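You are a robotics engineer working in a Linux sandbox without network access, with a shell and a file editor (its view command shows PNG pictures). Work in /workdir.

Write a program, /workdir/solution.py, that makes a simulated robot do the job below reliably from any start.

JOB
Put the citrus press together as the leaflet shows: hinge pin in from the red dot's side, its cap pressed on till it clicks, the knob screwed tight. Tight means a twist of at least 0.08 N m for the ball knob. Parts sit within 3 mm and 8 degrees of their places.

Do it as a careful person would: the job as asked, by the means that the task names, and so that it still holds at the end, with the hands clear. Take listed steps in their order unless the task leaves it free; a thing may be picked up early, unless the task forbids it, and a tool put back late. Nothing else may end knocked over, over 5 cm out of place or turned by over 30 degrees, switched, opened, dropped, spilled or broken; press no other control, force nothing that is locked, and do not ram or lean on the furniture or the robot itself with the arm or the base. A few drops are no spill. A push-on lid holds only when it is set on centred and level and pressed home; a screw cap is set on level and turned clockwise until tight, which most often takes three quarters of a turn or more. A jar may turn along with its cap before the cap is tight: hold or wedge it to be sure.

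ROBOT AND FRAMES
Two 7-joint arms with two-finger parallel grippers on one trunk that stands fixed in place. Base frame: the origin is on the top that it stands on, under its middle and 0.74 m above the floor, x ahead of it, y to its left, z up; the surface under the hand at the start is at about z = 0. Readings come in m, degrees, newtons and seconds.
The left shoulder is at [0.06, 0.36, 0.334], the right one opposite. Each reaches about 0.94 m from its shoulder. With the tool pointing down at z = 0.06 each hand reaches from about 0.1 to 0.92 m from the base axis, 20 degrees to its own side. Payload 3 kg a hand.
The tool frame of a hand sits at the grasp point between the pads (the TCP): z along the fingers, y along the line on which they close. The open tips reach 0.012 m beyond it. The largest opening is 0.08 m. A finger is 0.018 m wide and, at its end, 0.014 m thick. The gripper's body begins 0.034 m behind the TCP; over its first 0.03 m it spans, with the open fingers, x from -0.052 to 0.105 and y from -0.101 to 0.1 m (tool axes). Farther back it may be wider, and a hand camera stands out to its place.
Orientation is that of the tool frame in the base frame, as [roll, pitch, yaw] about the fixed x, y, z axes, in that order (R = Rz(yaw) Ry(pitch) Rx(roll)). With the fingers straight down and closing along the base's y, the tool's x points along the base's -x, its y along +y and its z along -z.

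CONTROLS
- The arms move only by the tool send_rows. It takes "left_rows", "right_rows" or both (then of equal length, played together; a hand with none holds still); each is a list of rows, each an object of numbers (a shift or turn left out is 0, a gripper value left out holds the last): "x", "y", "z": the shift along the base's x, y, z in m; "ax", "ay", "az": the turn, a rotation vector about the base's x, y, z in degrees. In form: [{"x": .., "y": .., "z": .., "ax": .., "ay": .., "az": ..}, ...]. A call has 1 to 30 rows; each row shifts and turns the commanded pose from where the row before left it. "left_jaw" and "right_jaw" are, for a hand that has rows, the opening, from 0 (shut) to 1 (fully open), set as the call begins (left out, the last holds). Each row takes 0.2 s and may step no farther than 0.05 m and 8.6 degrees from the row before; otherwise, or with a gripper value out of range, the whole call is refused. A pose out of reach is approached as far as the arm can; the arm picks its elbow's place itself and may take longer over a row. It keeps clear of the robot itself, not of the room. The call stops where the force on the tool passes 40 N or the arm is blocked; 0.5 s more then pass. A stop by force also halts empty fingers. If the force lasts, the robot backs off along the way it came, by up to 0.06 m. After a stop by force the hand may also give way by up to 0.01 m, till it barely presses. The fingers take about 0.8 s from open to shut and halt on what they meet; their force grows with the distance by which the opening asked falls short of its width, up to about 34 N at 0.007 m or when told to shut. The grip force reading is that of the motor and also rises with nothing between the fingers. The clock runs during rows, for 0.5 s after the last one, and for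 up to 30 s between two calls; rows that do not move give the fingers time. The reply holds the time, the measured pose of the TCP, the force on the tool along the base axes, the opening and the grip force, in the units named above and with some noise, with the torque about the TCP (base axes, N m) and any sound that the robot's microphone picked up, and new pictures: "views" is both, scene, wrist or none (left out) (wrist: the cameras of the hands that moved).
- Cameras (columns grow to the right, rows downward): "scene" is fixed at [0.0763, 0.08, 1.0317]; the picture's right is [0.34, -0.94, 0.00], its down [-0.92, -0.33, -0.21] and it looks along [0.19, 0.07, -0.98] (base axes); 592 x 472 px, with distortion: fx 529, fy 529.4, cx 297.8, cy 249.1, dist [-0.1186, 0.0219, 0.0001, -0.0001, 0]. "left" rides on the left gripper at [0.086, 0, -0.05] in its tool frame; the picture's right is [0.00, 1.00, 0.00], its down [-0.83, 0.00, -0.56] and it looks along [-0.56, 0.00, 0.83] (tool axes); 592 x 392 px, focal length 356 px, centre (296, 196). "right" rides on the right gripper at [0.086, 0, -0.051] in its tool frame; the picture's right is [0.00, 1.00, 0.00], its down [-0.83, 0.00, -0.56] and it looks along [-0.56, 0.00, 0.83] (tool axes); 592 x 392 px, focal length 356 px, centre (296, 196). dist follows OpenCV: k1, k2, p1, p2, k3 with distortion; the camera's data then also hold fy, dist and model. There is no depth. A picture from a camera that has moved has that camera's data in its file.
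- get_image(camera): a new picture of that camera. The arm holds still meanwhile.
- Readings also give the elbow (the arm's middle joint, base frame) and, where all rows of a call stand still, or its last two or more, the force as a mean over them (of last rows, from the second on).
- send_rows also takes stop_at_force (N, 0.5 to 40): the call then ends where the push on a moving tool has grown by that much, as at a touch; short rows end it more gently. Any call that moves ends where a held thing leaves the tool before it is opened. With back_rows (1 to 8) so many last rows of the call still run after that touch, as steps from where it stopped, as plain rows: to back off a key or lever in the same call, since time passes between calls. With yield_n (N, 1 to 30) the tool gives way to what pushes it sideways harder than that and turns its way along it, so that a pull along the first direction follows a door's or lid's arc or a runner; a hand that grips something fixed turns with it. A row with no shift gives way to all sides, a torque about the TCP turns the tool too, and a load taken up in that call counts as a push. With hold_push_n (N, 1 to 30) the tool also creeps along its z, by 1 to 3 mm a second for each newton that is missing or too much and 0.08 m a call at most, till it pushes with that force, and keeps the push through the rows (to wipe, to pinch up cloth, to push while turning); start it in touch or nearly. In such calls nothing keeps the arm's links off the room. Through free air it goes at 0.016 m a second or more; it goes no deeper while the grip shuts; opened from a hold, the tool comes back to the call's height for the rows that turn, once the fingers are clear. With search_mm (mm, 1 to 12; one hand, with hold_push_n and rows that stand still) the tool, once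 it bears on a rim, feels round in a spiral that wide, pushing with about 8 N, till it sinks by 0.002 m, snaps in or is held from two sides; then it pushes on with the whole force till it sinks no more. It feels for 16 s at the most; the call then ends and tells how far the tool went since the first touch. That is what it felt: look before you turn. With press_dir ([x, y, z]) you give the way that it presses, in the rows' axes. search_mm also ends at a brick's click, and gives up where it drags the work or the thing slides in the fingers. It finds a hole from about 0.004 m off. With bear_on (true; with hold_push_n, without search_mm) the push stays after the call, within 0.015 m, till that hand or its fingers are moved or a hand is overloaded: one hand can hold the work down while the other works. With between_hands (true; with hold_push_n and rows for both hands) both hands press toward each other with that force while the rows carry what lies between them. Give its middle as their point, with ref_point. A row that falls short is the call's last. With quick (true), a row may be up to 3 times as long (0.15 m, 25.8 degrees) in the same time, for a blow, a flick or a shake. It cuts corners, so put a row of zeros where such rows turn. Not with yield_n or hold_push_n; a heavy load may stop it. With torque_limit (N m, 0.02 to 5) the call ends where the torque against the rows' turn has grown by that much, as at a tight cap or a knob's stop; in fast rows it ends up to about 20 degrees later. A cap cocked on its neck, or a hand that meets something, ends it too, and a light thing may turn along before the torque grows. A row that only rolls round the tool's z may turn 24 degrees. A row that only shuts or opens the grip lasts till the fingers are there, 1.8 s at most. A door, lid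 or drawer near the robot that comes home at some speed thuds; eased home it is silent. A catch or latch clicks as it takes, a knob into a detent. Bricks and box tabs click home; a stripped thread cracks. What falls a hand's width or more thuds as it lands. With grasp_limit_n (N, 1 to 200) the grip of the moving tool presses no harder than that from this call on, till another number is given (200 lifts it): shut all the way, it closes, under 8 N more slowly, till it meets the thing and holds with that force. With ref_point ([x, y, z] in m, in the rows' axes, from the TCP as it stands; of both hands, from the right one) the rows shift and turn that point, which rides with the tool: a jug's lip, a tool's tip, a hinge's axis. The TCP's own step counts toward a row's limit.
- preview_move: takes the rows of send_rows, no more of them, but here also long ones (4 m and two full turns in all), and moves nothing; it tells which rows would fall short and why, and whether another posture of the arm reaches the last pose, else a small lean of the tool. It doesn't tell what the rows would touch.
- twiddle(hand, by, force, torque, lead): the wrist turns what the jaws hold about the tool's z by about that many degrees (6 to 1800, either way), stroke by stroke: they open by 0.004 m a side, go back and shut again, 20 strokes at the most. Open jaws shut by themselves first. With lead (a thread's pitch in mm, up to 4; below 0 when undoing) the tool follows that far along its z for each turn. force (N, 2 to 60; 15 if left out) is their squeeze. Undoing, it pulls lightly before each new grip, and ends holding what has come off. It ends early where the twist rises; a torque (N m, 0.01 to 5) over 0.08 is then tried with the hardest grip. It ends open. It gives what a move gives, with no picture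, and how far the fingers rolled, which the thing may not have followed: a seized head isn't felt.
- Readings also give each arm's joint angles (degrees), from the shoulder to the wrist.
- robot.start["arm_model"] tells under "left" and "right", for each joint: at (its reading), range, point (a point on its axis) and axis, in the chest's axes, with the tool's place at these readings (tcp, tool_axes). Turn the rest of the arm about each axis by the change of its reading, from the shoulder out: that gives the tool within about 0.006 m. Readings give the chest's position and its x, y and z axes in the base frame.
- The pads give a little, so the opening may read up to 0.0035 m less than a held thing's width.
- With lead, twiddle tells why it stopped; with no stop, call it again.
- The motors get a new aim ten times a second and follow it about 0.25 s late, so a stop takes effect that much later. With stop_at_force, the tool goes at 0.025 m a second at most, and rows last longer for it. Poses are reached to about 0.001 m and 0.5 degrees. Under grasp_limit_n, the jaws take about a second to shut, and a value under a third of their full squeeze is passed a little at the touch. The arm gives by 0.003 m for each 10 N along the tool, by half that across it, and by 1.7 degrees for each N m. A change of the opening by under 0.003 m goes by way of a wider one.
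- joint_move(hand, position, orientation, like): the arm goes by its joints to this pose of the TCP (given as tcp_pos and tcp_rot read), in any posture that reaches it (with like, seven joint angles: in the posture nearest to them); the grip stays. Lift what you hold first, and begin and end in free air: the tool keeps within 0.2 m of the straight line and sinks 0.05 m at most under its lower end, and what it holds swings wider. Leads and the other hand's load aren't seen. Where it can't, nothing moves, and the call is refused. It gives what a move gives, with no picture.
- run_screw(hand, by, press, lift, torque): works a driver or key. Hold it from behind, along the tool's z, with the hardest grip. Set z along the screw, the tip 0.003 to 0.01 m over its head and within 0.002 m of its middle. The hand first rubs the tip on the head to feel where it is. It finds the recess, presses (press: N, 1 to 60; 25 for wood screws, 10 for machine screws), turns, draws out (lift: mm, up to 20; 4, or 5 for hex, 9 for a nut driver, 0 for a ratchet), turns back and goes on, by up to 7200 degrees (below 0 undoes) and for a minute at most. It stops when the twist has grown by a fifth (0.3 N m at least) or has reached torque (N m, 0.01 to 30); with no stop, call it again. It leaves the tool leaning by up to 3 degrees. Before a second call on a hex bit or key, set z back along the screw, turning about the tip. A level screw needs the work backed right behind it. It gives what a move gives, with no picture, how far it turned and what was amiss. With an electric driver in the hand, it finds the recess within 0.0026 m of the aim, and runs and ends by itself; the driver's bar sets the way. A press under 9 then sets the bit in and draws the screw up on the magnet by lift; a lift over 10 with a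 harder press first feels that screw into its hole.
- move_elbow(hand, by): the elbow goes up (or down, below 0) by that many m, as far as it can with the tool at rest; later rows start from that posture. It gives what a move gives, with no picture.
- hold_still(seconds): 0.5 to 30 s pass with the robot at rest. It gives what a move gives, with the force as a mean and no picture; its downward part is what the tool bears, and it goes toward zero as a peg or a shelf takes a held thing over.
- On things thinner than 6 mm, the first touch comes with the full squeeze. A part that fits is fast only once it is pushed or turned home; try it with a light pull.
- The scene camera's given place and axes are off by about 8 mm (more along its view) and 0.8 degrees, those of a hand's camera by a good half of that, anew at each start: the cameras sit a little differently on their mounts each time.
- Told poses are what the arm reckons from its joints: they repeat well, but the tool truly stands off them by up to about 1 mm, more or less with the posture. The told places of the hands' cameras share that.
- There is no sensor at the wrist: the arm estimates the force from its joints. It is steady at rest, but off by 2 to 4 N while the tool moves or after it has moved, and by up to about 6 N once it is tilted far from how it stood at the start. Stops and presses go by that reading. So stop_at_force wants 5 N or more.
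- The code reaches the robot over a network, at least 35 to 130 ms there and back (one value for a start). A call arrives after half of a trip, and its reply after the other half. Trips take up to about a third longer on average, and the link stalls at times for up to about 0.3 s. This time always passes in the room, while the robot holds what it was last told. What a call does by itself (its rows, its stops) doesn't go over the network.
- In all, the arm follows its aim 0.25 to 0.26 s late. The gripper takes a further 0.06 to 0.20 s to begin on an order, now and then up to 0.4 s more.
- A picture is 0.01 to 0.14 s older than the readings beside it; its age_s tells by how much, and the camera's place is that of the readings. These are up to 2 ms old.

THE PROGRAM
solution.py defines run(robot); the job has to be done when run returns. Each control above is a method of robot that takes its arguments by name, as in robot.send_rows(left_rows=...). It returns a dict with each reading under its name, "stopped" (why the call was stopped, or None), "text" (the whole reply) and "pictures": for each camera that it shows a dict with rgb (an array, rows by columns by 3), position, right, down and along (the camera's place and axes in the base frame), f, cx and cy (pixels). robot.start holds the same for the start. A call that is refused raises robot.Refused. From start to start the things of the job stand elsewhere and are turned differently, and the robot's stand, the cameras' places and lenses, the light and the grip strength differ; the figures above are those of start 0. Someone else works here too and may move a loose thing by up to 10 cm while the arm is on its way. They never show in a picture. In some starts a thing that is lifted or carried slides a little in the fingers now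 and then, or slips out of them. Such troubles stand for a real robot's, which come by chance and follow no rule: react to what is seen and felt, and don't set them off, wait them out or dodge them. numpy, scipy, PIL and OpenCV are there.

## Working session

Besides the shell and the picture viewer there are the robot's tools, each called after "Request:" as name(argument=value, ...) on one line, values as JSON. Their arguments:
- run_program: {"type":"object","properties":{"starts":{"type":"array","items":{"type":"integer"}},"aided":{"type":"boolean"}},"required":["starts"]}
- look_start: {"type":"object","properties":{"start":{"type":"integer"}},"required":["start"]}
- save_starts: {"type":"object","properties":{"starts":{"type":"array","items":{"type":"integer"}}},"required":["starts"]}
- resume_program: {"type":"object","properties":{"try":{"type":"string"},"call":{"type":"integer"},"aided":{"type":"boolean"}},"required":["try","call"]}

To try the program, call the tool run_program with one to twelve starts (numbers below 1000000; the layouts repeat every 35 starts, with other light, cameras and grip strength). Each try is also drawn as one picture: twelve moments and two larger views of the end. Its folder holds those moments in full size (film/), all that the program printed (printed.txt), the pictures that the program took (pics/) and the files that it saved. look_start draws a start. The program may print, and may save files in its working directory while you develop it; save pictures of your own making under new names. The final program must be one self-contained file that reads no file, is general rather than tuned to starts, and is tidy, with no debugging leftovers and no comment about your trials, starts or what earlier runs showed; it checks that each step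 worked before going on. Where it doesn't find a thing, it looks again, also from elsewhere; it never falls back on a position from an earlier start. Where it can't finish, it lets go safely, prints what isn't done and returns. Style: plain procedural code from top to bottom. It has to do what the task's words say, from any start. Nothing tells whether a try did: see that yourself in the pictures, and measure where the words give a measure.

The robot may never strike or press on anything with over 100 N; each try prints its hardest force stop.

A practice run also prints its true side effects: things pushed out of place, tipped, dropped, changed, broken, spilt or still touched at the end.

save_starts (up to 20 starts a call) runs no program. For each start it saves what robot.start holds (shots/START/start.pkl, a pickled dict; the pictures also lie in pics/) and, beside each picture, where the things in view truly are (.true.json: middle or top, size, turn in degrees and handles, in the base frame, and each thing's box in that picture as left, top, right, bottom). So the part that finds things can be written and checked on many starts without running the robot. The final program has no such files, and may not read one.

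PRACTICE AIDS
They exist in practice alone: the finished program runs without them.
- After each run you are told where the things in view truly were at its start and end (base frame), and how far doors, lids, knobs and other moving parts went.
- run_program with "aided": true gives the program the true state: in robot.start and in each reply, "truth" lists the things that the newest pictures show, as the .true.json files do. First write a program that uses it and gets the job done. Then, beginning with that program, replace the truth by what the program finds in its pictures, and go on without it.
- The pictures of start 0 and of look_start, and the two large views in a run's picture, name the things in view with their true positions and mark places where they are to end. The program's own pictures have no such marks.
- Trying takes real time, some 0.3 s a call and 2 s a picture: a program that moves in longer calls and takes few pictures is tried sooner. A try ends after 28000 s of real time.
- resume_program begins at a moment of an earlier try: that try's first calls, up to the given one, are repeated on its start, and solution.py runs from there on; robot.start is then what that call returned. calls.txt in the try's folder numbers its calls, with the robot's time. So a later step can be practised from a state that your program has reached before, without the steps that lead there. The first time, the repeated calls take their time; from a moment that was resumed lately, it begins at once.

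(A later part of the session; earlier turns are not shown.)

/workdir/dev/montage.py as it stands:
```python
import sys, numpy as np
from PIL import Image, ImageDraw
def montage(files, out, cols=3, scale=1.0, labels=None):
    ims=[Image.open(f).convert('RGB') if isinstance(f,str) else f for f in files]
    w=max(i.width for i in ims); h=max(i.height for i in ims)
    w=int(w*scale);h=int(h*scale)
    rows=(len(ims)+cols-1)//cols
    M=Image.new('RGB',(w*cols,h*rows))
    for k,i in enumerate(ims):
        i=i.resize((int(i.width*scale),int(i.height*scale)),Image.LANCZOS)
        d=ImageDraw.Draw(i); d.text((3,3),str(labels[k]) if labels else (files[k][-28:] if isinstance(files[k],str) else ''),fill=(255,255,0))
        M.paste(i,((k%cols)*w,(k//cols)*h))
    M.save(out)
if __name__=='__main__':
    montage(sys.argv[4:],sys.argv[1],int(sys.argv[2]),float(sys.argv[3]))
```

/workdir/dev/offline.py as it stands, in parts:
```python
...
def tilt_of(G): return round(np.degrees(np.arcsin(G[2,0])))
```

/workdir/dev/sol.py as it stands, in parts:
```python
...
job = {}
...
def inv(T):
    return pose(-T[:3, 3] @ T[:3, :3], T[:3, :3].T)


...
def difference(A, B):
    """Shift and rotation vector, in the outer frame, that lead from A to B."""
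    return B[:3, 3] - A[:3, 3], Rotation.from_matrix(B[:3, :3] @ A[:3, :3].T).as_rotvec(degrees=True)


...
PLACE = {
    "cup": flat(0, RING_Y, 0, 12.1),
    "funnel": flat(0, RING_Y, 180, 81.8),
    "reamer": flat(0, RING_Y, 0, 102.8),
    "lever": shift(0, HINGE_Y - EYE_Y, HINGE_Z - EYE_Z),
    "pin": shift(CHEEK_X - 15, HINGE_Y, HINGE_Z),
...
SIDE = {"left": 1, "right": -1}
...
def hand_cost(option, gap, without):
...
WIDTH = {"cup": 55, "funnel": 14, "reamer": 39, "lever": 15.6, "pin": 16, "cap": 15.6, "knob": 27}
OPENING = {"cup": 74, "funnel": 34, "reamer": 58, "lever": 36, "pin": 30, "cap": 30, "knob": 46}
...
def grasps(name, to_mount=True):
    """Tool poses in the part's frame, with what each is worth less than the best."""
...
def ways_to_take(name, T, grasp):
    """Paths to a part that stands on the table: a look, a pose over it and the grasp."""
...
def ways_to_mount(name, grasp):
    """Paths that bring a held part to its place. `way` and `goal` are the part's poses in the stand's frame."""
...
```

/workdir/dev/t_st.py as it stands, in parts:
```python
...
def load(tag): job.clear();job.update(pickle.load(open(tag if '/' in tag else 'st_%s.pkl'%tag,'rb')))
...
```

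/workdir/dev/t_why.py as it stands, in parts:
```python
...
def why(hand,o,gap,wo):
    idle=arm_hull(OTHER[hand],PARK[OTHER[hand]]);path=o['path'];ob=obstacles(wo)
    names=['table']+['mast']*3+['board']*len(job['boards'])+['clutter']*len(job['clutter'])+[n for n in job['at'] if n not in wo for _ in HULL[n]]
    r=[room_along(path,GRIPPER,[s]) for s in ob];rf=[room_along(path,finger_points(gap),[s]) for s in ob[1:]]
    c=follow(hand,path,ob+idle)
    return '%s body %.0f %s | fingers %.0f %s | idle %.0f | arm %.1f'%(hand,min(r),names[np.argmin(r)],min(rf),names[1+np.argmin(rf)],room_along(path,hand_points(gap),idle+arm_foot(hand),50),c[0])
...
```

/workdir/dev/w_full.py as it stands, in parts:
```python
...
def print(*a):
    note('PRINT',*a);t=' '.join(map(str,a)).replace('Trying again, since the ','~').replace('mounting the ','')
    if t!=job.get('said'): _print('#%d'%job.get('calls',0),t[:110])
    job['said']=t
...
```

Request:
run_program(starts=[15,16,17,18,19,20,21,22,23,24,25,26])

```text
start 15: the program ran to its end; ended at 1100 s after 493 calls; force stops 1, the hardest at 40 N; side effects: none; picture: runs/040_start15/film.png
truly, at the start (base frame, m): green press stand middle [0.395, 0.113, 0.08], turned 80.0 degrees; juice cup middle [0.153, 0.187, 0.031], turned -124.0 degrees; juice funnel middle [0.43, 0.349, 0.016], turned -135.0 degrees; reamer cone middle [0.279, -0.138, 0.018], turned 100.0 degrees; press lever middle [0.36, 0.235, 0.031], turned -90.0 degrees; hinge pin middle [0.386, -0.054, 0.02], turned -111.0 degrees; pin cap middle [0.413, -0.009, 0.02], turned 35.0 degrees; ball knob middle [0.166, 0.086, 0.015], turned -19.0 degrees; citrus press leaflet middle [0.618, 0.104, 0.133], turned -93.0 degrees; pin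 rest middle [0.395, -0.038, 0.01], turned -122.0 degrees
truly, at the end (base frame, m): green press stand middle [0.339, 0.108, 0.08], turned 81.0 degrees; juice funnel middle [0.352, 0.093, 0.098], turned -100.0 degrees; reamer cone middle [0.355, 0.106, 0.121], turned 179.0 degrees; press lever middle [0.375, 0.101, 0.137], turned 80.0 degrees; hinge pin middle [0.288, 0.118, 0.149], turned 169.0 degrees; pin cap middle [0.284, 0.093, 0.149], turned 171.0 degrees; ball knob middle [0.457, 0.087, 0.171], turned 62.0 degrees; mill spindle middle [0.455, -0.516, 0.027], turned -90.0 degrees
#405 ~knob stopped 6 mm from its place.
#455 ~knob stopped 5 mm from its place.
#493 The citrus press is put together.
#493 real 1855 s, cpu 165 s

start 16: the program ran to its end; ended at 897 s after 410 calls; force stops 0; side effects: none; picture: runs/040_start16/film.png
truly, at the start (base frame, m): green press stand middle [0.372, 0.09, 0.08], turned -83.0 degrees; juice cup middle [0.351, 0.209, 0.031], turned -82.0 degrees; juice funnel middle [0.342, 0.336, 0.016], turned -143.0 degrees; reamer cone middle [0.395, -0.109, 0.018], turned -7.0 degrees; press lever middle [0.151, 0.108, 0.031], turned 3.0 degrees; hinge pin middle [0.263, -0.104, 0.02], turned -100.0 degrees; pin cap middle [0.282, -0.055, 0.02], turned 46.0 degrees; ball knob middle [0.105, -0.07, 0.015], turned 1.0 degrees; citrus press leaflet middle [0.577, 0.147, 0.133], turned -92.0 degrees; pin rest middle [0.27, -0.087, 0.01], turned -111.0 degrees
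truly, at the end (base frame, m): green press stand middle [0.372, 0.091, 0.08], turned -82.0 degrees; juice cup middle [0.356, 0.089, 0.043], turned 106.0 degrees; juice funnel middle [0.354, 0.102, 0.098], turned 97.0 degrees; reamer cone middle [0.356, 0.089, 0.121], turned -39.0 degrees; press lever middle [0.336, 0.087, 0.137], turned -82.0 degrees; hinge pin middle [0.423, 0.096, 0.149], turned 5.0 degrees; pin cap middle [0.42, 0.121, 0.149], turned 8.0 degrees; ball knob middle [0.105, -0.07, 0.015], turned 1.0 degrees; salt mill leaflet middle [0.574, -0.46, 0.133], turned -90.0 degrees; mill spindle middle [0.405, -0.516, 0.027], turned -90.0 degrees
#340 ~hands find no room to mount the knob.
#406 Giving up, since a step failed too often.
#410 Not done: knob.
#410 real 1538 s, cpu 234 s

start 17: the program ran to its end; ended at 781 s after 335 calls; force stops 0; side effects: none; picture: runs/040_start17/film.png
truly, at the start (base frame, m): green press stand middle [0.414, 0.156, 0.08], turned -76.0 degrees; juice cup middle [0.32, 0.377, 0.031], turned -115.0 degrees; juice funnel middle [0.439, 0.343, 0.016], turned -167.0 degrees; reamer cone middle [0.451, -0.011, 0.018], turned 14.0 degrees; press lever middle [0.159, 0.118, 0.031], turned -149.0 degrees; hinge pin middle [0.294, -0.045, 0.02], turned -85.0 degrees; pin cap middle [0.3, 0.007, 0.02], turned 61.0 degrees; ball knob middle [0.493, -0.135, 0.015], turned 56.0 degrees; citrus press leaflet middle [0.629, 0.183, 0.133], turned -90.0 degrees; hexagon drive nut middle [0.41, -0.2, 0.007], turned -80.0 degrees
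truly, at the end (base frame, m): green press stand middle [0.414, 0.156, 0.08], turned -76.0 degrees; juice cup middle [0.399, 0.152, 0.043], turned 54.0 degrees; juice funnel middle [0.396, 0.165, 0.098], turned 104.0 degrees; reamer cone middle [0.399, 0.153, 0.121], turned -32.0 degrees; press lever middle [0.38, 0.147, 0.137], turned -76.0 degrees; hinge pin middle [0.466, 0.167, 0.149], turned 14.0 degrees; pin cap middle [0.46, 0.192, 0.149], turned 14.0 degrees; ball knob middle [0.3, 0.127, 0.171], turned 11.0 degrees
#50 ~cup is not where it was.
#335 The citrus press is put together.
#335 real 1356 s, cpu 109 s

start 18: the program ran to its end; ended at 1453 s after 742 calls; force stops 0; side effects: none; picture: runs/040_start18/film.png
truly, at the start (base frame, m): green press stand middle [0.43, 0.117, 0.08], turned -173.0 degrees; juice cup middle [0.312, 0.229, 0.031], turned 146.0 degrees; juice funnel middle [0.336, 0.348, 0.016], turned -151.0 degrees; reamer cone middle [0.219, -0.158, 0.018], turned -101.0 degrees; press lever middle [0.203, 0.126, 0.031], turned 171.0 degrees; hinge pin middle [0.297, 0.009, 0.02], turned -85.0 degrees; pin cap middle [0.303, 0.06, 0.02], turned 61.0 degrees; ball knob middle [0.412, -0.044, 0.015], turned -120.0 degrees; citrus press leaflet middle [0.625, 0.198, 0.133], turned -87.0 degrees; pin rest middle [0.299, 0.027, 0.01], turned -96.0 degrees
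truly, at the end (base frame, m): green press stand middle [0.43, 0.117, 0.08], turned -173.0 degrees; juice cup middle [0.312, 0.229, 0.031], turned 146.0 degrees; juice funnel middle [0.336, 0.348, 0.016], turned -151.0 degrees; reamer cone middle [0.219, -0.158, 0.018], turned -101.0 degrees; press lever middle [0.203, 0.126, 0.031], turned 171.0 degrees; hinge pin middle [0.297, 0.009, 0.02], turned -85.0 degrees; pin cap middle [0.303, 0.06, 0.02], turned 61.0 degrees; ball knob middle [0.412, -0.044, 0.015], turned -120.0 degrees; mill spindle middle [0.455, -0.516, 0.027], turned -90.0 degrees
#64 ~stand cannot be found.
#741 Giving up, since a step failed too often.
#742 Not done: cup, funnel, reamer, lever, pin, cap, knob.
#742 real 1901 s, cpu 237 s

start 19: the program ran to its end; ended at 1440 s after 748 calls; force stops 1, the hardest at 40 N; side effects: cp knob is still touched; picture: runs/040_start19/film.png
truly, at the start (base frame, m): green press stand middle [0.413, 0.369, 0.08], turned -71.0 degrees; juice cup middle [0.264, 0.395, 0.031], turned -93.0 degrees; juice funnel middle [0.422, 0.602, 0.016], turned 179.0 degrees; reamer cone middle [0.462, 0.142, 0.018], turned 34.0 degrees; press lever middle [0.238, 0.569, 0.031], turned 140.0 degrees; hinge pin middle [0.355, 0.132, 0.02], turned -70.0 degrees; pin cap middle [0.347, 0.184, 0.02], turned 76.0 degrees; ball knob middle [0.265, 0.171, 0.015], turned 13.0 degrees; salt mill leaflet middle [0.624, -0.21, 0.133], turned -90.0 degrees; citrus press leaflet middle [0.63, 0.33, 0.133], turned -90.0 degrees; hexagon drive nut middle [0.41, 0.0, 0.007], turned -80.0 degrees; brass band middle [0.43, -0.085, 0.004], turned -90.0 degrees; burr ring middle [0.335, -0.08, 0.014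], turned -55.0 degrees; guide bush middle [0.32, 0.0, 0.009], turned -90.0 degrees
truly, at the end (base frame, m): green press stand middle [0.347, 0.335, 0.08], turned 177.0 degrees; juice cup middle [0.347, 0.352, 0.043], turned 13.0 degrees; juice funnel middle [0.36, 0.351, 0.098], turned -2.0 degrees; reamer cone middle [0.347, 0.351, 0.121], turned -137.0 degrees; press lever middle [0.346, 0.371, 0.137], turned 179.0 degrees; hinge pin middle [0.342, 0.283, 0.149], turned -93.0 degrees; pin cap middle [0.368, 0.282, 0.149], turned -94.0 degrees; ball knob middle [0.411, 0.605, 0.187], turned -30.0 degrees; citrus press leaflet middle [0.63, 0.33, 0.133], turned -90.0 degrees
#58 ~cup is not where it was.
#225 Trying again, since joint_move was refused: it found no way there; nothing moved.
#440 Trying again, since no free way for the left arm.
#540 Trying again, since joint_move was refused: it found no way there; nothing moved.
#576 ~knob stopped 5 mm from its place.
#671 ~knob stopped 4 mm from its place.
#702 ~knob stopped 5 mm from its place.
#710 Giving up, since a step failed too often.
#712 Trying again, since joint_move was refused: it found no way there; nothing moved.
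#730 Giving up, since a step failed too often.
#730 Not done: knob.
#730 real 2293 s, cpu 307 s

start 20: the program ran to its end; ended at 732 s after 326 calls; force stops 0; side effects: none; picture: runs/040_start20/film.png
truly, at the start (base frame, m): green press stand middle [0.412, 0.136, 0.08], turned -87.0 degrees; juice cup middle [0.212, 0.387, 0.031], turned -98.0 degrees; juice funnel middle [0.374, 0.372, 0.016], turned 122.0 degrees; reamer cone middle [0.236, 0.09, 0.018], turned 174.0 degrees; press lever middle [0.369, 0.261, 0.031], turned -88.0 degrees; hinge pin middle [0.386, -0.08, 0.02], turned -58.0 degrees; pin cap middle [0.367, -0.031, 0.02], turned 88.0 degrees; ball knob middle [0.288, -0.026, 0.015], turned 133.0 degrees; citrus press leaflet middle [0.61, 0.185, 0.133], turned -90.0 degrees; pin rest middle [0.379, -0.063, 0.01], turned -69.0 degrees; hexagon drive nut middle [0.41, -0.2, 0.007], turned -80.0 degrees; guide bush middle [0.32, -0.2, 0.009], turned -90.0 degrees
truly, at the end (base frame, m): green press stand middle [0.412, 0.136, 0.08], turned -87.0 degrees; juice cup middle [0.395, 0.136, 0.043], turned 88.0 degrees; juice funnel middle [0.395, 0.149, 0.098], turned 92.0 degrees; reamer cone middle [0.396, 0.136, 0.121], turned 145.0 degrees; press lever middle [0.375, 0.136, 0.137], turned -88.0 degrees; hinge pin middle [0.464, 0.137, 0.149], turned 1.0 degrees; pin cap middle [0.463, 0.162, 0.149], turned 3.0 degrees; ball knob middle [0.288, -0.026, 0.015], turned 133.0 degrees
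#301 ~hands find no room to mount the knob.
#323 Giving up, since a step failed too often.
#326 Not done: knob.
#326 real 1357 s, cpu 231 s

start 21: the program ran to its end; ended at 919 s after 499 calls; force stops 0; side effects: none; picture: runs/040_start21/film.png
truly, at the start (base frame, m): green press stand middle [0.402, 0.12, 0.08], turned 3.0 degrees; juice cup middle [0.242, 0.189, 0.031], turned -15.0 degrees; juice funnel middle [0.302, 0.423, 0.016], turned 158.0 degrees; reamer cone middle [0.4, -0.079, 0.018], turned -146.0 degrees; press lever middle [0.293, 0.3, 0.031], turned -99.0 degrees; hinge pin middle [0.261, -0.051, 0.02], turned -83.0 degrees; pin cap middle [0.265, 0.0, 0.02], turned 63.0 degrees; ball knob middle [0.114, 0.184, 0.015], turned 156.0 degrees; citrus press leaflet middle [0.58, 0.149, 0.133], turned -90.0 degrees; hexagon drive nut middle [0.36, -0.2, 0.007], turned -80.0 degrees; pin rest middle [0.263, -0.033, 0.01], turned -94.0 degrees
truly, at the end (base frame, m): green press stand middle [0.344, 0.117, 0.08], turned 65.0 degrees; juice cup middle [0.359, 0.11, 0.043], turned -1.0 degrees; juice funnel middle [0.352, 0.098, 0.098], turned -115.0 degrees; reamer cone middle [0.359, 0.111, 0.121], turned -17.0 degrees; press lever middle [0.373, 0.1, 0.137], turned 63.0 degrees; hinge pin middle [0.313, 0.173, 0.142], turned 66.0 degrees; pin cap middle [0.265, 0.0, 0.02], turned 64.0 degrees; ball knob middle [0.114, 0.184, 0.015], turned 156.0 degrees
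#284 ~pin did not stay in its place.
#303 ~pin is not where it was.
#495 Giving up, since a step failed too often.
#499 Not done: pin, cap, knob.
#499 real 1301 s, cpu 113 s

start 22: the program ran to its end; ended at 1182 s after 621 calls; force stops 0; side effects: none; picture: runs/040_start22/film.png
truly, at the start (base frame, m): green press stand middle [0.431, 0.348, 0.08], turned -88.0 degrees; juice cup middle [0.212, 0.497, 0.031], turned 124.0 degrees; juice funnel middle [0.22, 0.595, 0.016], turned 175.0 degrees; reamer cone middle [0.298, 0.306, 0.018], turned 87.0 degrees; press lever middle [0.436, 0.519, 0.031], turned 175.0 degrees; hinge pin middle [0.426, 0.112, 0.02], turned -83.0 degrees; pin cap middle [0.429, 0.164, 0.02], turned 63.0 degrees; ball knob middle [0.256, 0.207, 0.015], turned -120.0 degrees; citrus press leaflet middle [0.626, 0.389, 0.133], turned -91.0 degrees; hexagon drive nut middle [0.41, 0.0, 0.007], turned -80.0 degrees; pin rest middle [0.427, 0.13, 0.01], turned -94.0 degrees; brass band middle [0.43, -0.085, 0.004], turned -90.0 degrees; salt mill leaflet middle [0.624, -0.21, 0.133], turned -90.0 degrees; guide bush middle [0.32, 0.0, 0.009], turned -90.0 degrees; burr ring middle [0.335, -0.08, 0.014], turned -55.0 degrees; mill foot middle [0.34, -0.18, 0.015], turned -90.0 degrees
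truly, at the end (base frame, m): green press stand middle [0.431, 0.348, 0.08], turned -88.0 degrees; juice cup middle [0.416, 0.348, 0.043], turned 29.0 degrees; juice funnel middle [0.415, 0.361, 0.098], turned 93.0 degrees; reamer cone middle [0.417, 0.348, 0.121], turned 53.0 degrees; press lever middle [0.436, 0.519, 0.031], turned 175.0 degrees; hinge pin middle [0.426, 0.112, 0.02], turned -83.0 degrees; pin cap middle [0.429, 0.164, 0.02], turned 63.0 degrees; ball knob middle [0.256, 0.207, 0.015], turned -120.0 degrees
#127 ~reamer stopped 16 mm from its place.
#176 ~reamer cannot be found.
#620 Giving up, since a step failed too often.
#621 Not done: reamer, lever, pin, cap, knob.
#621 real 1499 s, cpu 91 s

start 23: the program ran to its end; ended at 1100 s after 620 calls; force stops 0; side effects: none; picture: runs/040_start23/film.png
truly, at the start (base frame, m): green press stand middle [0.299, 0.091, 0.08], turned 100.0 degrees; juice cup middle [0.161, 0.069, 0.031], turned -12.0 degrees; juice funnel middle [0.357, 0.345, 0.016], turned 2.0 degrees; reamer cone middle [0.138, -0.039, 0.018], turned 41.0 degrees; press lever middle [0.286, 0.233, 0.031], turned 77.0 degrees; hinge pin middle [0.32, -0.086, 0.02], turned -51.0 degrees; pin cap middle [0.295, -0.04, 0.02], turned 95.0 degrees; ball knob middle [0.154, 0.23, 0.015], turned 75.0 degrees; citrus press leaflet middle [0.553, 0.145, 0.133], turned -88.0 degrees; pin rest middle [0.311, -0.07, 0.01], turned -62.0 degrees; hexagon drive nut middle [0.36, -0.25, 0.007], turned -80.0 degrees; guide bush middle [0.27, -0.25, 0.009], turned -90.0 degrees; brass band middle [0.38, -0.335, 0.004], turned -90.0 degrees
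truly, at the end (base frame, m): green press stand middle [0.299, 0.091, 0.08], turned 100.0 degrees; juice cup middle [0.314, 0.093, 0.043], turned -105.0 degrees; juice funnel middle [0.317, 0.081, 0.098], turned -79.0 degrees; reamer cone middle [0.314, 0.094, 0.121], turned 74.0 degrees; press lever middle [0.286, 0.233, 0.031], turned 77.0 degrees; hinge pin middle [0.32, -0.086, 0.02], turned -51.0 degrees; pin cap middle [0.295, -0.04, 0.02], turned 95.0 degrees; ball knob middle [0.154, 0.23, 0.015], turned 75.0 degrees; salt mill leaflet middle [0.574, -0.46, 0.133], turned -90.0 degrees; mill spindle middle [0.405, -0.516, 0.027], turned -90.0 degrees
#153 ~reamer does not sit in the fingers as it should.
#201 ~reamer cannot be found.
#619 Giving up, since a step failed too often.
#620 Not done: reamer, lever, pin, cap, knob.
#620 real 1435 s, cpu 94 s

start 24: the program ran to its end; ended at 1297 s after 693 calls; force stops 0; side effects: none; picture: runs/040_start24/film.png
truly, at the start (base frame, m): green press stand middle [0.45, 0.003, 0.08], turned -2.0 degrees; juice cup middle [0.228, 0.433, 0.031], turned -127.0 degrees; juice funnel middle [0.396, 0.27, 0.016], turned -80.0 degrees; reamer cone middle [0.304, 0.134, 0.018], turned -33.0 degrees; press lever middle [0.229, 0.293, 0.031], turned 124.0 degrees; hinge pin middle [0.319, -0.043, 0.02], turned -90.0 degrees; pin cap middle [0.329, 0.008, 0.02], turned 56.0 degrees; ball knob middle [0.107, 0.161, 0.015], turned -95.0 degrees; citrus press leaflet middle [0.623, 0.203, 0.133], turned -90.0 degrees; hexagon drive nut middle [0.41, -0.2, 0.007], turned -80.0 degrees; pin rest middle [0.322, -0.025, 0.01], turned -102.0 degrees
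truly, at the end (base frame, m): green press stand middle [0.45, 0.003, 0.08], turned -2.0 degrees; juice cup middle [0.228, 0.433, 0.031], turned -127.0 degrees; juice funnel middle [0.396, 0.27, 0.016], turned -80.0 degrees; reamer cone middle [0.304, 0.134, 0.018], turned -33.0 degrees; press lever middle [0.229, 0.293, 0.031], turned 124.0 degrees; hinge pin middle [0.319, -0.043, 0.02], turned -90.0 degrees; pin cap middle [0.329, 0.008, 0.02], turned 56.0 degrees; ball knob middle [0.107, 0.161, 0.015], turned -95.0 degrees
#64 ~stand cannot be found.
#483 Trying again, since joint_move was refused: it found no way there; nothing moved.
#545 ~stand cannot be found.
#576 Trying again, since joint_move was refused: it found no way there; nothing moved.
#689 ~stand cannot be found.
#689 Giving up, since a step failed too often.
#690 Not done: cup, funnel, reamer, lever, pin, cap, knob.
#690 real 1693 s, cpu 163 s

start 25: the program ran to its end; ended at 1482 s after 664 calls; force stops 0; side effects: none; picture: runs/040_start25/film.png
truly, at the start (base frame, m): green press stand middle [0.406, 0.206, 0.08], turned -8.0 degrees; juice cup middle [0.217, 0.403, 0.031], turned 63.0 degrees; juice funnel middle [0.478, 0.398, 0.016], turned 6.0 degrees; reamer cone middle [0.463, -0.005, 0.018], turned 12.0 degrees; press lever middle [0.257, 0.236, 0.031], turned 5.0 degrees; hinge pin middle [0.275, 0.04, 0.02], turned -96.0 degrees; pin cap middle [0.29, 0.09, 0.02], turned 50.0 degrees; ball knob middle [0.174, 0.275, 0.015], turned 75.0 degrees; citrus press leaflet middle [0.628, 0.122, 0.133], turned -88.0 degrees; pin rest middle [0.28, 0.057, 0.01], turned -107.0 degrees
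truly, at the end (base frame, m): green press stand middle [0.449, 0.172, 0.08], turned -15.0 degrees; juice cup middle [0.444, 0.151, 0.043], turned -48.0 degrees; juice funnel middle [0.433, 0.159, 0.098], turned 164.0 degrees; reamer cone middle [0.445, 0.156, 0.121], turned -89.0 degrees; press lever middle [0.444, 0.136, 0.137], turned -12.0 degrees; hinge pin middle [0.465, 0.222, 0.149], turned 75.0 degrees; pin cap middle [0.44, 0.228, 0.149], turned 75.0 degrees; ball knob middle [0.426, 0.055, 0.171], turned 147.0 degrees
#238 ~fingers missed the cap.
#337 ~pin did not go into the cap.
#395 ~right hand fell short.
#555 ~knob stopped 4 mm from its place.
#578 ~knob did not stay in its place.
#598 ~left arm was stopped: stopped (left hand): the held thing left the tool; the commanded pose is now the measur
#644 ~knob cannot be found.
#651 ~hands find no room to mount the knob.
#659 Giving up, since a step failed too often.
#664 Not done: knob.
#664 real 2245 s, cpu 233 s

start 26: the program ran to its end; ended at 1175 s after 463 calls; force stops 0; side effects: none; picture: runs/040_start26/film.png
truly, at the start (base frame, m): green press stand middle [0.402, 0.159, 0.08], turned -95.0 degrees; juice cup middle [0.197, 0.377, 0.031], turned -113.0 degrees; juice funnel middle [0.396, 0.346, 0.016], turned 66.0 degrees; reamer cone middle [0.475, -0.082, 0.018], turned 8.0 degrees; press lever middle [0.191, 0.202, 0.031], turned 18.0 degrees; hinge pin middle [0.344, -0.003, 0.02], turned -45.0 degrees; pin cap middle [0.315, 0.04, 0.02], turned 101.0 degrees; ball knob middle [0.105, 0.009, 0.015], turned 78.0 degrees; citrus press leaflet middle [0.633, 0.194, 0.133], turned -89.0 degrees; pin rest middle [0.334, 0.012, 0.01], turned -56.0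 degrees; hexagon drive nut middle [0.41, -0.2, 0.007], turned -80.0 degrees
truly, at the end (base frame, m): green press stand middle [0.403, 0.159, 0.08], turned -95.0 degrees; juice cup middle [0.387, 0.161, 0.043], turned 128.0 degrees; juice funnel middle [0.388, 0.173, 0.098], turned 86.0 degrees; reamer cone middle [0.387, 0.16, 0.121], turned -28.0 degrees; press lever middle [0.367, 0.163, 0.137], turned -95.0 degrees; hinge pin middle [0.454, 0.153, 0.149], turned -83.0 degrees; pin cap middle [0.457, 0.179, 0.149], turned -152.0 degrees; ball knob middle [0.105, 0.009, 0.015], turned 78.0 degrees
#237 ~fingers missed the cap.
#394 ~hands find no room to mount the knob.
#460 Giving up, since a step failed too often.
#463 Not done: knob.
#463 real 2003 s, cpu 481 s
```

```bash
cd /workdir/dev; cat t_st.py; cat t_why.py; cat lg.py; ls ../runs/040_start16 | grep -v '^v_' | tr '\n' ' '; python3 lg.py 040_start16 325 345
```

```text
import sys,pickle
from t_why import *
from t_arm import explain
import t_lay
from montage import montage
def load(tag): job.clear();job.update(pickle.load(open(tag if '/' in tag else 'st_%s.pkl'%tag,'rb')))
if __name__=='__main__':
    ims=[]
    for tag in sys.argv[1:]:
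        load(tag);name=[n for n in PLACE if n not in job['mounted']][0];ims.append(t_lay.picture(k=.5))
        print(tag,name,{n:(round(least_cost(n,False,30),1),round(least_cost(n,True,30),1)) for n in [name]+['cap','knob']*(name=='pin')},np.round(job['at']['stand'][:2,3]),round(yaw_of(job['at']['stand'])),np.round(job['at'][name][:3,3]))
        P=list(stand_places());print('  places',len(P),'with a way',sum(bool(way_to_slide(g)) for g in P[:20]))
    montage(ims,'m1.png',3,1,sys.argv[1:])
from offline import *
import sys
def why(hand,o,gap,wo):
    idle=arm_hull(OTHER[hand],PARK[OTHER[hand]]);path=o['path'];ob=obstacles(wo)
    names=['table']+['mast']*3+['board']*len(job['boards'])+['clutter']*len(job['clutter'])+[n for n in job['at'] if n not in wo for _ in HULL[n]]
    r=[room_along(path,GRIPPER,[s]) for s in ob];rf=[room_along(path,finger_points(gap),[s]) for s in ob[1:]]
    c=follow(hand,path,ob+idle)
    return '%s body %.0f %s | fingers %.0f %s | idle %.0f | arm %.1f'%(hand,min(r),names[np.argmin(r)],min(rf),names[1+np.argmin(rf)],room_along(path,hand_points(gap),idle+arm_foot(hand),50),c[0])
if __name__=='__main__':
  for a in sys.argv[1:]:
    s,name=a.split(':');setup(int(s))
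    for n in PLACE:
        if n==name: break
        del job['at'][n]
    del job['at']['stand'];print(a,np.round(job['at'][name][:3,3]),round(yaw_of(job['at'][name])))
    for g,c in grasps(name,False):
        for o in ways_to_take(name,job['at'][name],g):
            print('  tilt',tilt_of(g),*[why(h,o,OPENING[name],[name]) for h in SIDE],sep='   ')
"""lg.py RUN first last [-r]: compact log between call numbers"""
import sys,re,glob
d=glob.glob('/workdir/runs/'+sys.argv[1]+'*')[0] if '_' not in sys.argv[1] else '/workdir/runs/'+sys.argv[1]
a,b=int(sys.argv[2]),int(sys.argv[3]);n=0
for l in open(d+'/log.txt'):
    m=re.match(r'#(\d+)',l)
    if m: n=int(m.group(1))
    if not a<=n<=b: continue
    if 'recognise' in l and '-r' not in sys.argv: continue
    l=re.sub(r"'(left|right)_rows': ","",l);l=l.replace('2 rows sum [0.0, 0.0, 0.0, 0.0, 0.0, 0.0]','still').replace("'",'').replace(' rows sum ','r')
    l=re.sub(r'(?<=\d)\.0(?=[\],])','',l).replace(', ',' ').replace('-0 ','0 ').replace('views: wrist','pic').replace('grasp_limit_n: 200 ','')
    l=re.sub(r'^(#\d+ \d+s) \S*?([a-z_]+/[a-z_]+) ',r'\1 \2 ',l)
    if 'like:' in l and 'REFUSED' not in l: l=re.sub(r'\{like: \[[^\]]*\]\} ','',l);l=re.sub(r'gap \S+ F \[[^\]]*\] ','',l)
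    print(l.rstrip()[:330])
calls.txt cp_100.pkl cp_137.pkl cp_166.pkl cp_196.pkl cp_246.pkl cp_275.pkl cp_331.pkl cp_340.pkl cp_346.pkl cp_352.pkl cp_358.pkl cp_364.pkl cp_370.pkl cp_376.pkl cp_382.pkl cp_388.pkl cp_39.pkl cp_394.pkl cp_400.pkl cp_65.pkl film film.png fits.pkl log.txt pics printed.txt solution.py views.pkl #325 627s press_together/shift_both l {2r[0 -0.4 0 0 0 0] 2r[-0.2 1.2 0 0 0 0]} -> [419.7 127.3 156.4] gap 15.6 F [-2.1 5.1 0.4] R [429.9 54 148.6] [-3.5 -9.3 5]
#326 628s press_together/shift_both l {2r[0.1 -0.4 0 0 0 0] 2r[-0.2 1.2 0 0 0 0]} -> [420 127.4 156] gap 15.6 F [-0.6 4.7 -0.7] R [430 55 148.7] [-2.7 -10.1 3.7]  heard: snap
#327 629s press_together/shift_both l {2r[-0.4 2.6 0 0 0 0] 2r[0.5 -3.8 0 0 0 0]} -> [420 127.4 156] gap 15.6 F [0 -2.2 -0.8] R [428.5 54.7 147.8] [-1.9 -0.9 1.6]
  >> press_together True snap cpu 0
#328 631s back_out/move r {7r[10.1 -79.8 19.4 0 -0.1 -0.1]} -> [439.4 -24.9 167.5] gap 0.0 F [-2.3 0.1 1]
#329 632s let_go/jaws l {still left_jaw: 0.34500000000000003} -> [419.7 127.4 156.8] gap 27.6 F [-0.3 -2.6 -0.3]
#330 635s back_out/move l {10r[-0.6 1.2 86.7 -0.2 0.2 0.1]} -> [418.9 129 243.2] gap 27.6 F [-0.7 -2.9 -0.9]
#331 636s shows_in_place/look l {still pic} -> [418.9 129.1 242.9] gap 27.6 F [-0.5 -2.9 -0.8]
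   FIT148 check_stand {slack: [0.01 0 -0.04 0 0.02 0] stand: [-0.19 0.01 0 0 0 0.21] funnel: [0.28 0.41 0 -0.04 0.04 -1.17] reamer: [0.13 -0.12 0 0 0 -0] lever: [-0.84 0.13 0.08 -0.2 -0.72 0.09] pin: [-0.83 0.01 0 0 0 0.03] cap: [-0.35 -0.03 0 0 -0.01 -0.01]} {stand: 0.84 cup: 0 funnel: 0.31 reamer: 0.58 lever: 0.53 pin: 0.87 ca
  >> shows_in_place cap True [[0 0.3 -0.2] [-0.1 0.1 -0]] cpu 1
== advance knob checkpoint 331
#332 638s swing/hop r -> [483.8 24.5 306.3] J [23 0 8 134 93 52 -156]
#333 641s swing/hop r -> [562.7 -265.9 388.1] J [-1 -11 -1 128 46 66 -78]
#334 644s swing/hop r -> [419.2 -611.7 465.3] J [-34 -22 -1 122 0 80 0]
#335 646s swing/hop l -> [430.7 62.2 319.2] J [-6 -7 36 126 25 73 65]
#336 647s swing/hop l -> [454.2 90 410.8] J [-5 5 34 100 13 105 30]
#337 648s look_down/look l {still pic} -> [454.2 89.9 410.7] gap 27.6 F [0.8 0 1.1]
#338 651s swing/hop l -> [331.5 -18.5 404.5] J [33 -3 12 110 20 97 43]
#339 653s swing/hop l -> [191.8 -70.3 410.5] J [74 -11 -12 120 27 88 56]
#340 654s look_down/look l {still pic} -> [192 -70.4 410.3] gap 27.6 F [1.6 0.8 2.2]
  >> plan_slide [knob] None cpu 6
PRINT Trying again since the hands find no room to mount the knob.
== advance knob checkpoint 340
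#341 672s swing/hop l -> [332.1 -18.1 402.3] J [39 -2 6 110 20 96 43]
#342 674s swing/hop l -> [454.3 90 410.4] J [-10 6 39 100 13 105 30]
#343 675s look_down/look l {still pic} -> [454.3 90 410.4] gap 27.6 F [0.4 0.2 1.5]
#344 677s swing/hop l -> [330.8 -19 403] J [29 -3 16 110 20 96 43]
#345 679s swing/hop l -> [191.4 -70.2 410.4] J [74 -11 -12 120 27 88 57]
```

```bash
cd /workdir/dev; cat offline.py | head -60; python3 t_st.py ../runs/040_start16/cp_340.pkl ../runs/040_start20/$(cd ../runs/040_start20; ls cp_30*.pkl | head -1) ../runs/040_start26/$(cd ../runs/040_start26; ls cp_39*.pkl | tail -1)
```

```text
from sol import *
import layouts
NAME={'green press stand':'stand','juice cup':'cup','juice funnel':'funnel','reamer cone':'reamer','press lever':'lever','hinge pin':'pin','pin cap':'cap','ball knob':'knob','pin rest':'rest','citrus press leaflet':'leaflet'}
def from_truth(things):
    at={};T={NAME[t['name']]:t for t in things if t['name'] in NAME}
    for n,t in T.items():
        x,y,z=np.array(t['centre'])*1e3;yaw=t['yaw']
        if n=='funnel': at[n]=flat(x,y,yaw)@shift(-13)
        elif n=='pin': at[n]=flat(x,y,yaw-11,z)
        elif n=='cap': at[n]=flat(x,y,yaw-157,z)
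        elif n=='leaflet': at[n]=flat(x,y,yaw+90)@shift(-96.5)
        else: at[n]=flat(x,y,yaw)
    if 'rest' not in at and 'pin' in at: at['rest']=at['pin']@shift(-17.6,0,-20)
    return at
def setup(s):
    job.clear();job['at']=from_truth(layouts.truth(s).values());job['clutter']=[]
    if 'reamer' not in job['at']: job['at']['reamer']=flat(420,280)
    job['mounted']=['stand']
    L=job['at'].pop('leaflet');job['boards']=leaflet_hull(L)+leaflet_hull(shift(L[0,3],L[1,3]-550));job['set down']=[];job['shunned']={h:[] for h in SIDE};job.update(held=None,holder=None)
    job['table']=(-400,max(440,max(T[1,3] for T in job['at'].values())+50))
def tilt_of(G): return round(np.degrees(np.arcsin(G[2,0])))
../runs/040_start16/cp_340.pkl knob {'knob': (np.float64(4.3), 30)} [372.  90.] -82 [105. -70.  -0.]
  places 47 with a way 0
../runs/040_start20/cp_301.pkl knob {'knob': (np.float64(0.3), 30)} [412. 136.] -87 [288. -25.  -0.]
  places 44 with a way 0
../runs/040_start26/cp_394.pkl knob {'knob': (30, np.float64(5.4))} [402. 159.] -95 [105.   7.  -0.]
  places 53 with a way 0
```

```bash
cd /workdir/dev; cat > t_k.py <<'EOF'
from t_st import *
for tag in sys.argv[2:]:
    load(tag);name=sys.argv[1]
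    print(tag,[(np.round(T[:3,3]).tolist(),np.round(h).tolist()) for T,h,_ in job['clutter']], job['shunned'])
    print({n:np.round(difference(PLACE[n],inv(job['at']['stand'])@job['at'][n]),1).tolist() for n in job['mounted'][1:]})
    for g,c in grasps(name):
        for o in ways_to_mount(name,g)[::3]:
            print('  put',*[why(h,o,WIDTH[name]+8,[name]) for h in SIDE],hand_cost(o,WIDTH[name]+8,[name]),sep='   ')
    for g,c in grasps(name,False):
        for o in ways_to_take(name,job['at'][name],g)[::4]:
            if '26' in tag: print('  take',tilt_of(g),*[why(h,o,OPENING[name],[name]) for h in SIDE],sep='   ')
EOF
python3 t_k.py knob ../runs/040_start16/cp_340.pkl ../runs/040_start26/cp_394.pkl
```

```text
../runs/040_start16/cp_340.pkl [([359.0, -252.0, 12.0], [12.0, 12.0, 12.0]), ([268.0, -251.0, 22.0], [24.0, 22.0, 22.0]), ([382.0, -334.0, 65.0], [33.0, 33.0, 65.0]), ([281.0, -336.0, 23.0], [25.0, 23.0, 23.0]), ([290.0, -433.0, 65.0], [40.0, 34.0, 65.0]), ([413.0, -501.0, 23.0], [23.0, 59.0, 23.0]), ([291.0, -527.0, 65.0], [32.0, 43.0, 65.0])] {'left': [], 'right': []}
{'cup': [[-0.9, 0.3, 23.7], [-3.0, 4.5, -0.0]], 'funnel': [[2.7, 3.6, 21.5], [-2.5, 3.3, -5.1]], 'reamer': [[4.2, 6.1, 20.5], [-2.6, 3.6, -0.0]], 'lever': [[1.8, 1.3, 17.2], [-2.6, 1.0, 0.3]], 'pin': [[-0.5, 0.3, -0.2], [-0.1, 0.1, 0.0]], 'cap': [[-0.0, 0.3, -0.2], [-0.1, 0.1, -0.0]]}
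  put   left body 25 lever | fingers -1 lever | idle 50 | arm 1.7   right body 25 lever | fingers -1 lever | idle 50 | arm 0.3   inf
  put   left body 25 lever | fingers -1 lever | idle 50 | arm 1.7   right body 25 lever | fingers -1 lever | idle 50 | arm 0.3   inf
  put   left body 25 lever | fingers -1 lever | idle 50 | arm 1.8   right body 25 lever | fingers -1 lever | idle 50 | arm 0.6   inf
  put   left body 25 lever | fingers -1 lever | idle 50 | arm 1.8   right body 25 lever | fingers -1 lever | idle 50 | arm inf   inf
  put   left body 25 lever | fingers -1 lever | idle 50 | arm 1.8   right body 25 lever | fingers -1 lever | idle 50 | arm inf   inf
  put   left body 25 lever | fingers -1 lever | idle 50 | arm 1.8   right body 25 lever | fingers -1 lever | idle 50 | arm 0.7   inf
  put   left body 25 lever | fingers -1 lever | idle 50 | arm inf   right body 25 lever | fingers -1 lever | idle 50 | arm 0.3   inf
  put   left body 25 lever | fingers -1 lever | idle 50 | arm 5.1   right body 25 lever | fingers -1 lever | idle 50 | arm 0.3   inf
../runs/040_start26/cp_394.pkl [([411.0, -202.0, 13.0], [13.0, 13.0, 13.0]), ([317.0, -201.0, 22.0], [22.0, 22.0, 22.0]), ([334.0, -286.0, 22.0], [23.0, 22.0, 22.0]), ([433.0, -284.0, 65.0], [33.0, 30.0, 65.0]), ([341.0, -382.0, 65.0], [37.0, 33.0, 65.0]), ([466.0, -482.0, 22.0], [22.0, 85.0, 22.0]), ([335.0, -491.0, 65.0], [40.0, 35.0, 65.0]), ([251.0, -532.0, 14.0], [22.0, 14.0, 14.0]), ([340.0, -556.0, 10.0], [10.0, 16.0, 10.0])] {'left': [], 'right': []}
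{'cup': [[-0.5, 2.0, 9.8], [1.3, 4.2, 0.0]], 'funnel': [[1.7, 2.1, 10.2], [0.8, 3.4, -2.6]], 'reamer': [[6.5, -1.8, 10.3], [1.1, 3.5, 0.0]], 'lever': [[-1.0, -0.9, 4.4], [-1.4, 1.1, -0.2]], 'pin': [[0.2, -0.1, 0.6], [0.1, 0.2, 0.0]], 'cap': [[0.1, -0.1, 0.6], [0.1, 0.1, -0.0]]}
  put   left body 30 table | fingers 6 lever | idle 50 | arm inf   right body 30 table | fingers 6 lever | idle 50 | arm 0.4   0.7851297022896677
  put   left body 30 table | fingers 6 lever | idle 50 | arm inf   right body 30 table | fingers 6 lever | idle 50 | arm 0.4   0.7712484602986183
  put   left body 30 table | fingers 6 lever | idle 50 | arm 4.7   right body 30 table | fingers 6 lever | idle 50 | arm 0.5   0.7606698160336031
  put   left body 30 table | fingers 6 lever | idle 50 | arm 4.7   right body 30 table | fingers 6 lever | idle 47 | arm 4.0   0.7851297022896677
  put   left body 30 table | fingers 6 lever | idle 50 | arm 4.7   right body 30 table | fingers 6 lever | idle 50 | arm inf   0.7851297022896677
  put   left body 30 table | fingers 6 lever | idle 50 | arm 4.7   right body 30 table | fingers 6 lever | idle 21 | arm 2.5   0.7712484602986183
  put   left body 30 table | fingers 6 lever | idle 50 | arm 4.7   right body 30 table | fingers 6 lever | idle 50 | arm 0.4   0.7606698160336031
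  put   left body 30 table | fingers 6 lever | idle 50 | arm inf   right body 30 table | fingers 6 lever | idle 47 | arm 0.4   0.7851297022896677
  take   0   left body -1 mast | fingers 21 mast | idle 50 | arm 2.8   right body -1 mast | fingers 21 mast | idle 50 | arm 2.7
  take   0   left body -1 mast | fingers -1 mast | idle 50 | arm 2.8   right body -1 mast | fingers -1 mast | idle 50 | arm 2.7
  take   0   left body -1 mast | fingers -1 mast | idle 50 | arm 2.8   right body -1 mast | fingers -1 mast | idle 50 | arm 2.7
  take   0   left body -1 mast | fingers 17 mast | idle 50 | arm inf   right body -1 mast | fingers 17 mast | idle 50 | arm 7.1
  take   0   left body -1 mast | fingers -1 mast | idle 50 | arm 2.8   right body -1 mast | fingers -1 mast | idle 50 | arm 2.7
  take   0   left body -1 mast | fingers -1 mast | idle 50 | arm 2.8   right body -1 mast | fingers -1 mast | idle 50 | arm 2.8
  take   15   left body -1 mast | fingers -1 mast | idle 50 | arm inf   right body -1 mast | fingers -1 mast | idle 50 | arm inf
  take   15   left body -1 mast | fingers -1 mast | idle 50 | arm inf   right body -1 mast | fingers -1 mast | idle 50 | arm inf
  take   15   left body -1 mast | fingers -1 mast | idle 50 | arm 1.7   right body -1 mast | fingers -1 mast | idle 50 | arm 2.1
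  take   15   left body -1 mast | fingers 26 mast | idle 50 | arm 1.2   right body -1 mast | fingers 26 mast | idle 50 | arm 0.8
  take   15   left body -1 mast | fingers -1 mast | idle 50 | arm 2.0   right body -1 mast | fingers -1 mast | idle 50 | arm 1.7
  take   15   left body -1 mast | fingers -1 mast | idle 50 | arm inf   right body -1 mast | fingers -1 mast | idle 50 | arm inf
  take   30   left body -1 mast | fingers -1 mast | idle 50 | arm inf   right body -1 mast | fingers -1 mast | idle 50 | arm inf
  take   30   left body -1 mast | fingers -1 mast | idle 50 | arm inf   right body -1 mast | fingers -1 mast | idle 50 | arm inf
  take   30   left body -1 mast | fingers -1 mast | idle 50 | arm 1.0   right body -1 mast | fingers -1 mast | idle 50 | arm 1.4
  take   30   left body -1 mast | fingers 28 mast | idle 50 | arm 0.6   right body -1 mast | fingers 28 mast | idle 50 | arm 0.6
  take   30   left body -1 mast | fingers -1 mast | idle 50 | arm 1.5   right body -1 mast | fingers -1 mast | idle 50 | arm 1.0
  take   30   left body -1 mast | fingers -1 mast | idle 50 | arm 3.0   right body -1 mast | fingers -1 mast | idle 50 | arm inf
  take   45   left body -1 mast | fingers -1 mast | idle 50 | arm inf   right body -1 mast | fingers -1 mast | idle 50 | arm inf
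  take   45   left body -1 mast | fingers -1 mast | idle 50 | arm inf   right body -1 mast | fingers -1 mast | idle 50 | arm 6.4
  take   45   left body -1 mast | fingers -1 mast | idle 50 | arm 0.6   right body -1 mast | fingers -1 mast | idle 50 | arm 1.8
  take   45   left body -1 mast | fingers 27 mast | idle 50 | arm 0.4   right body -1 mast | fingers 27 mast | idle 50 | arm 0.5
  take   45   left body 1 mast | fingers 2 mast | idle 50 | arm 2.1   right body 1 mast | fingers 2 mast | idle 50 | arm 0.8
  take   45   left body -1 mast | fingers -1 mast | idle 50 | arm inf   right body -1 mast | fingers -1 mast | idle 50 | arm inf
```

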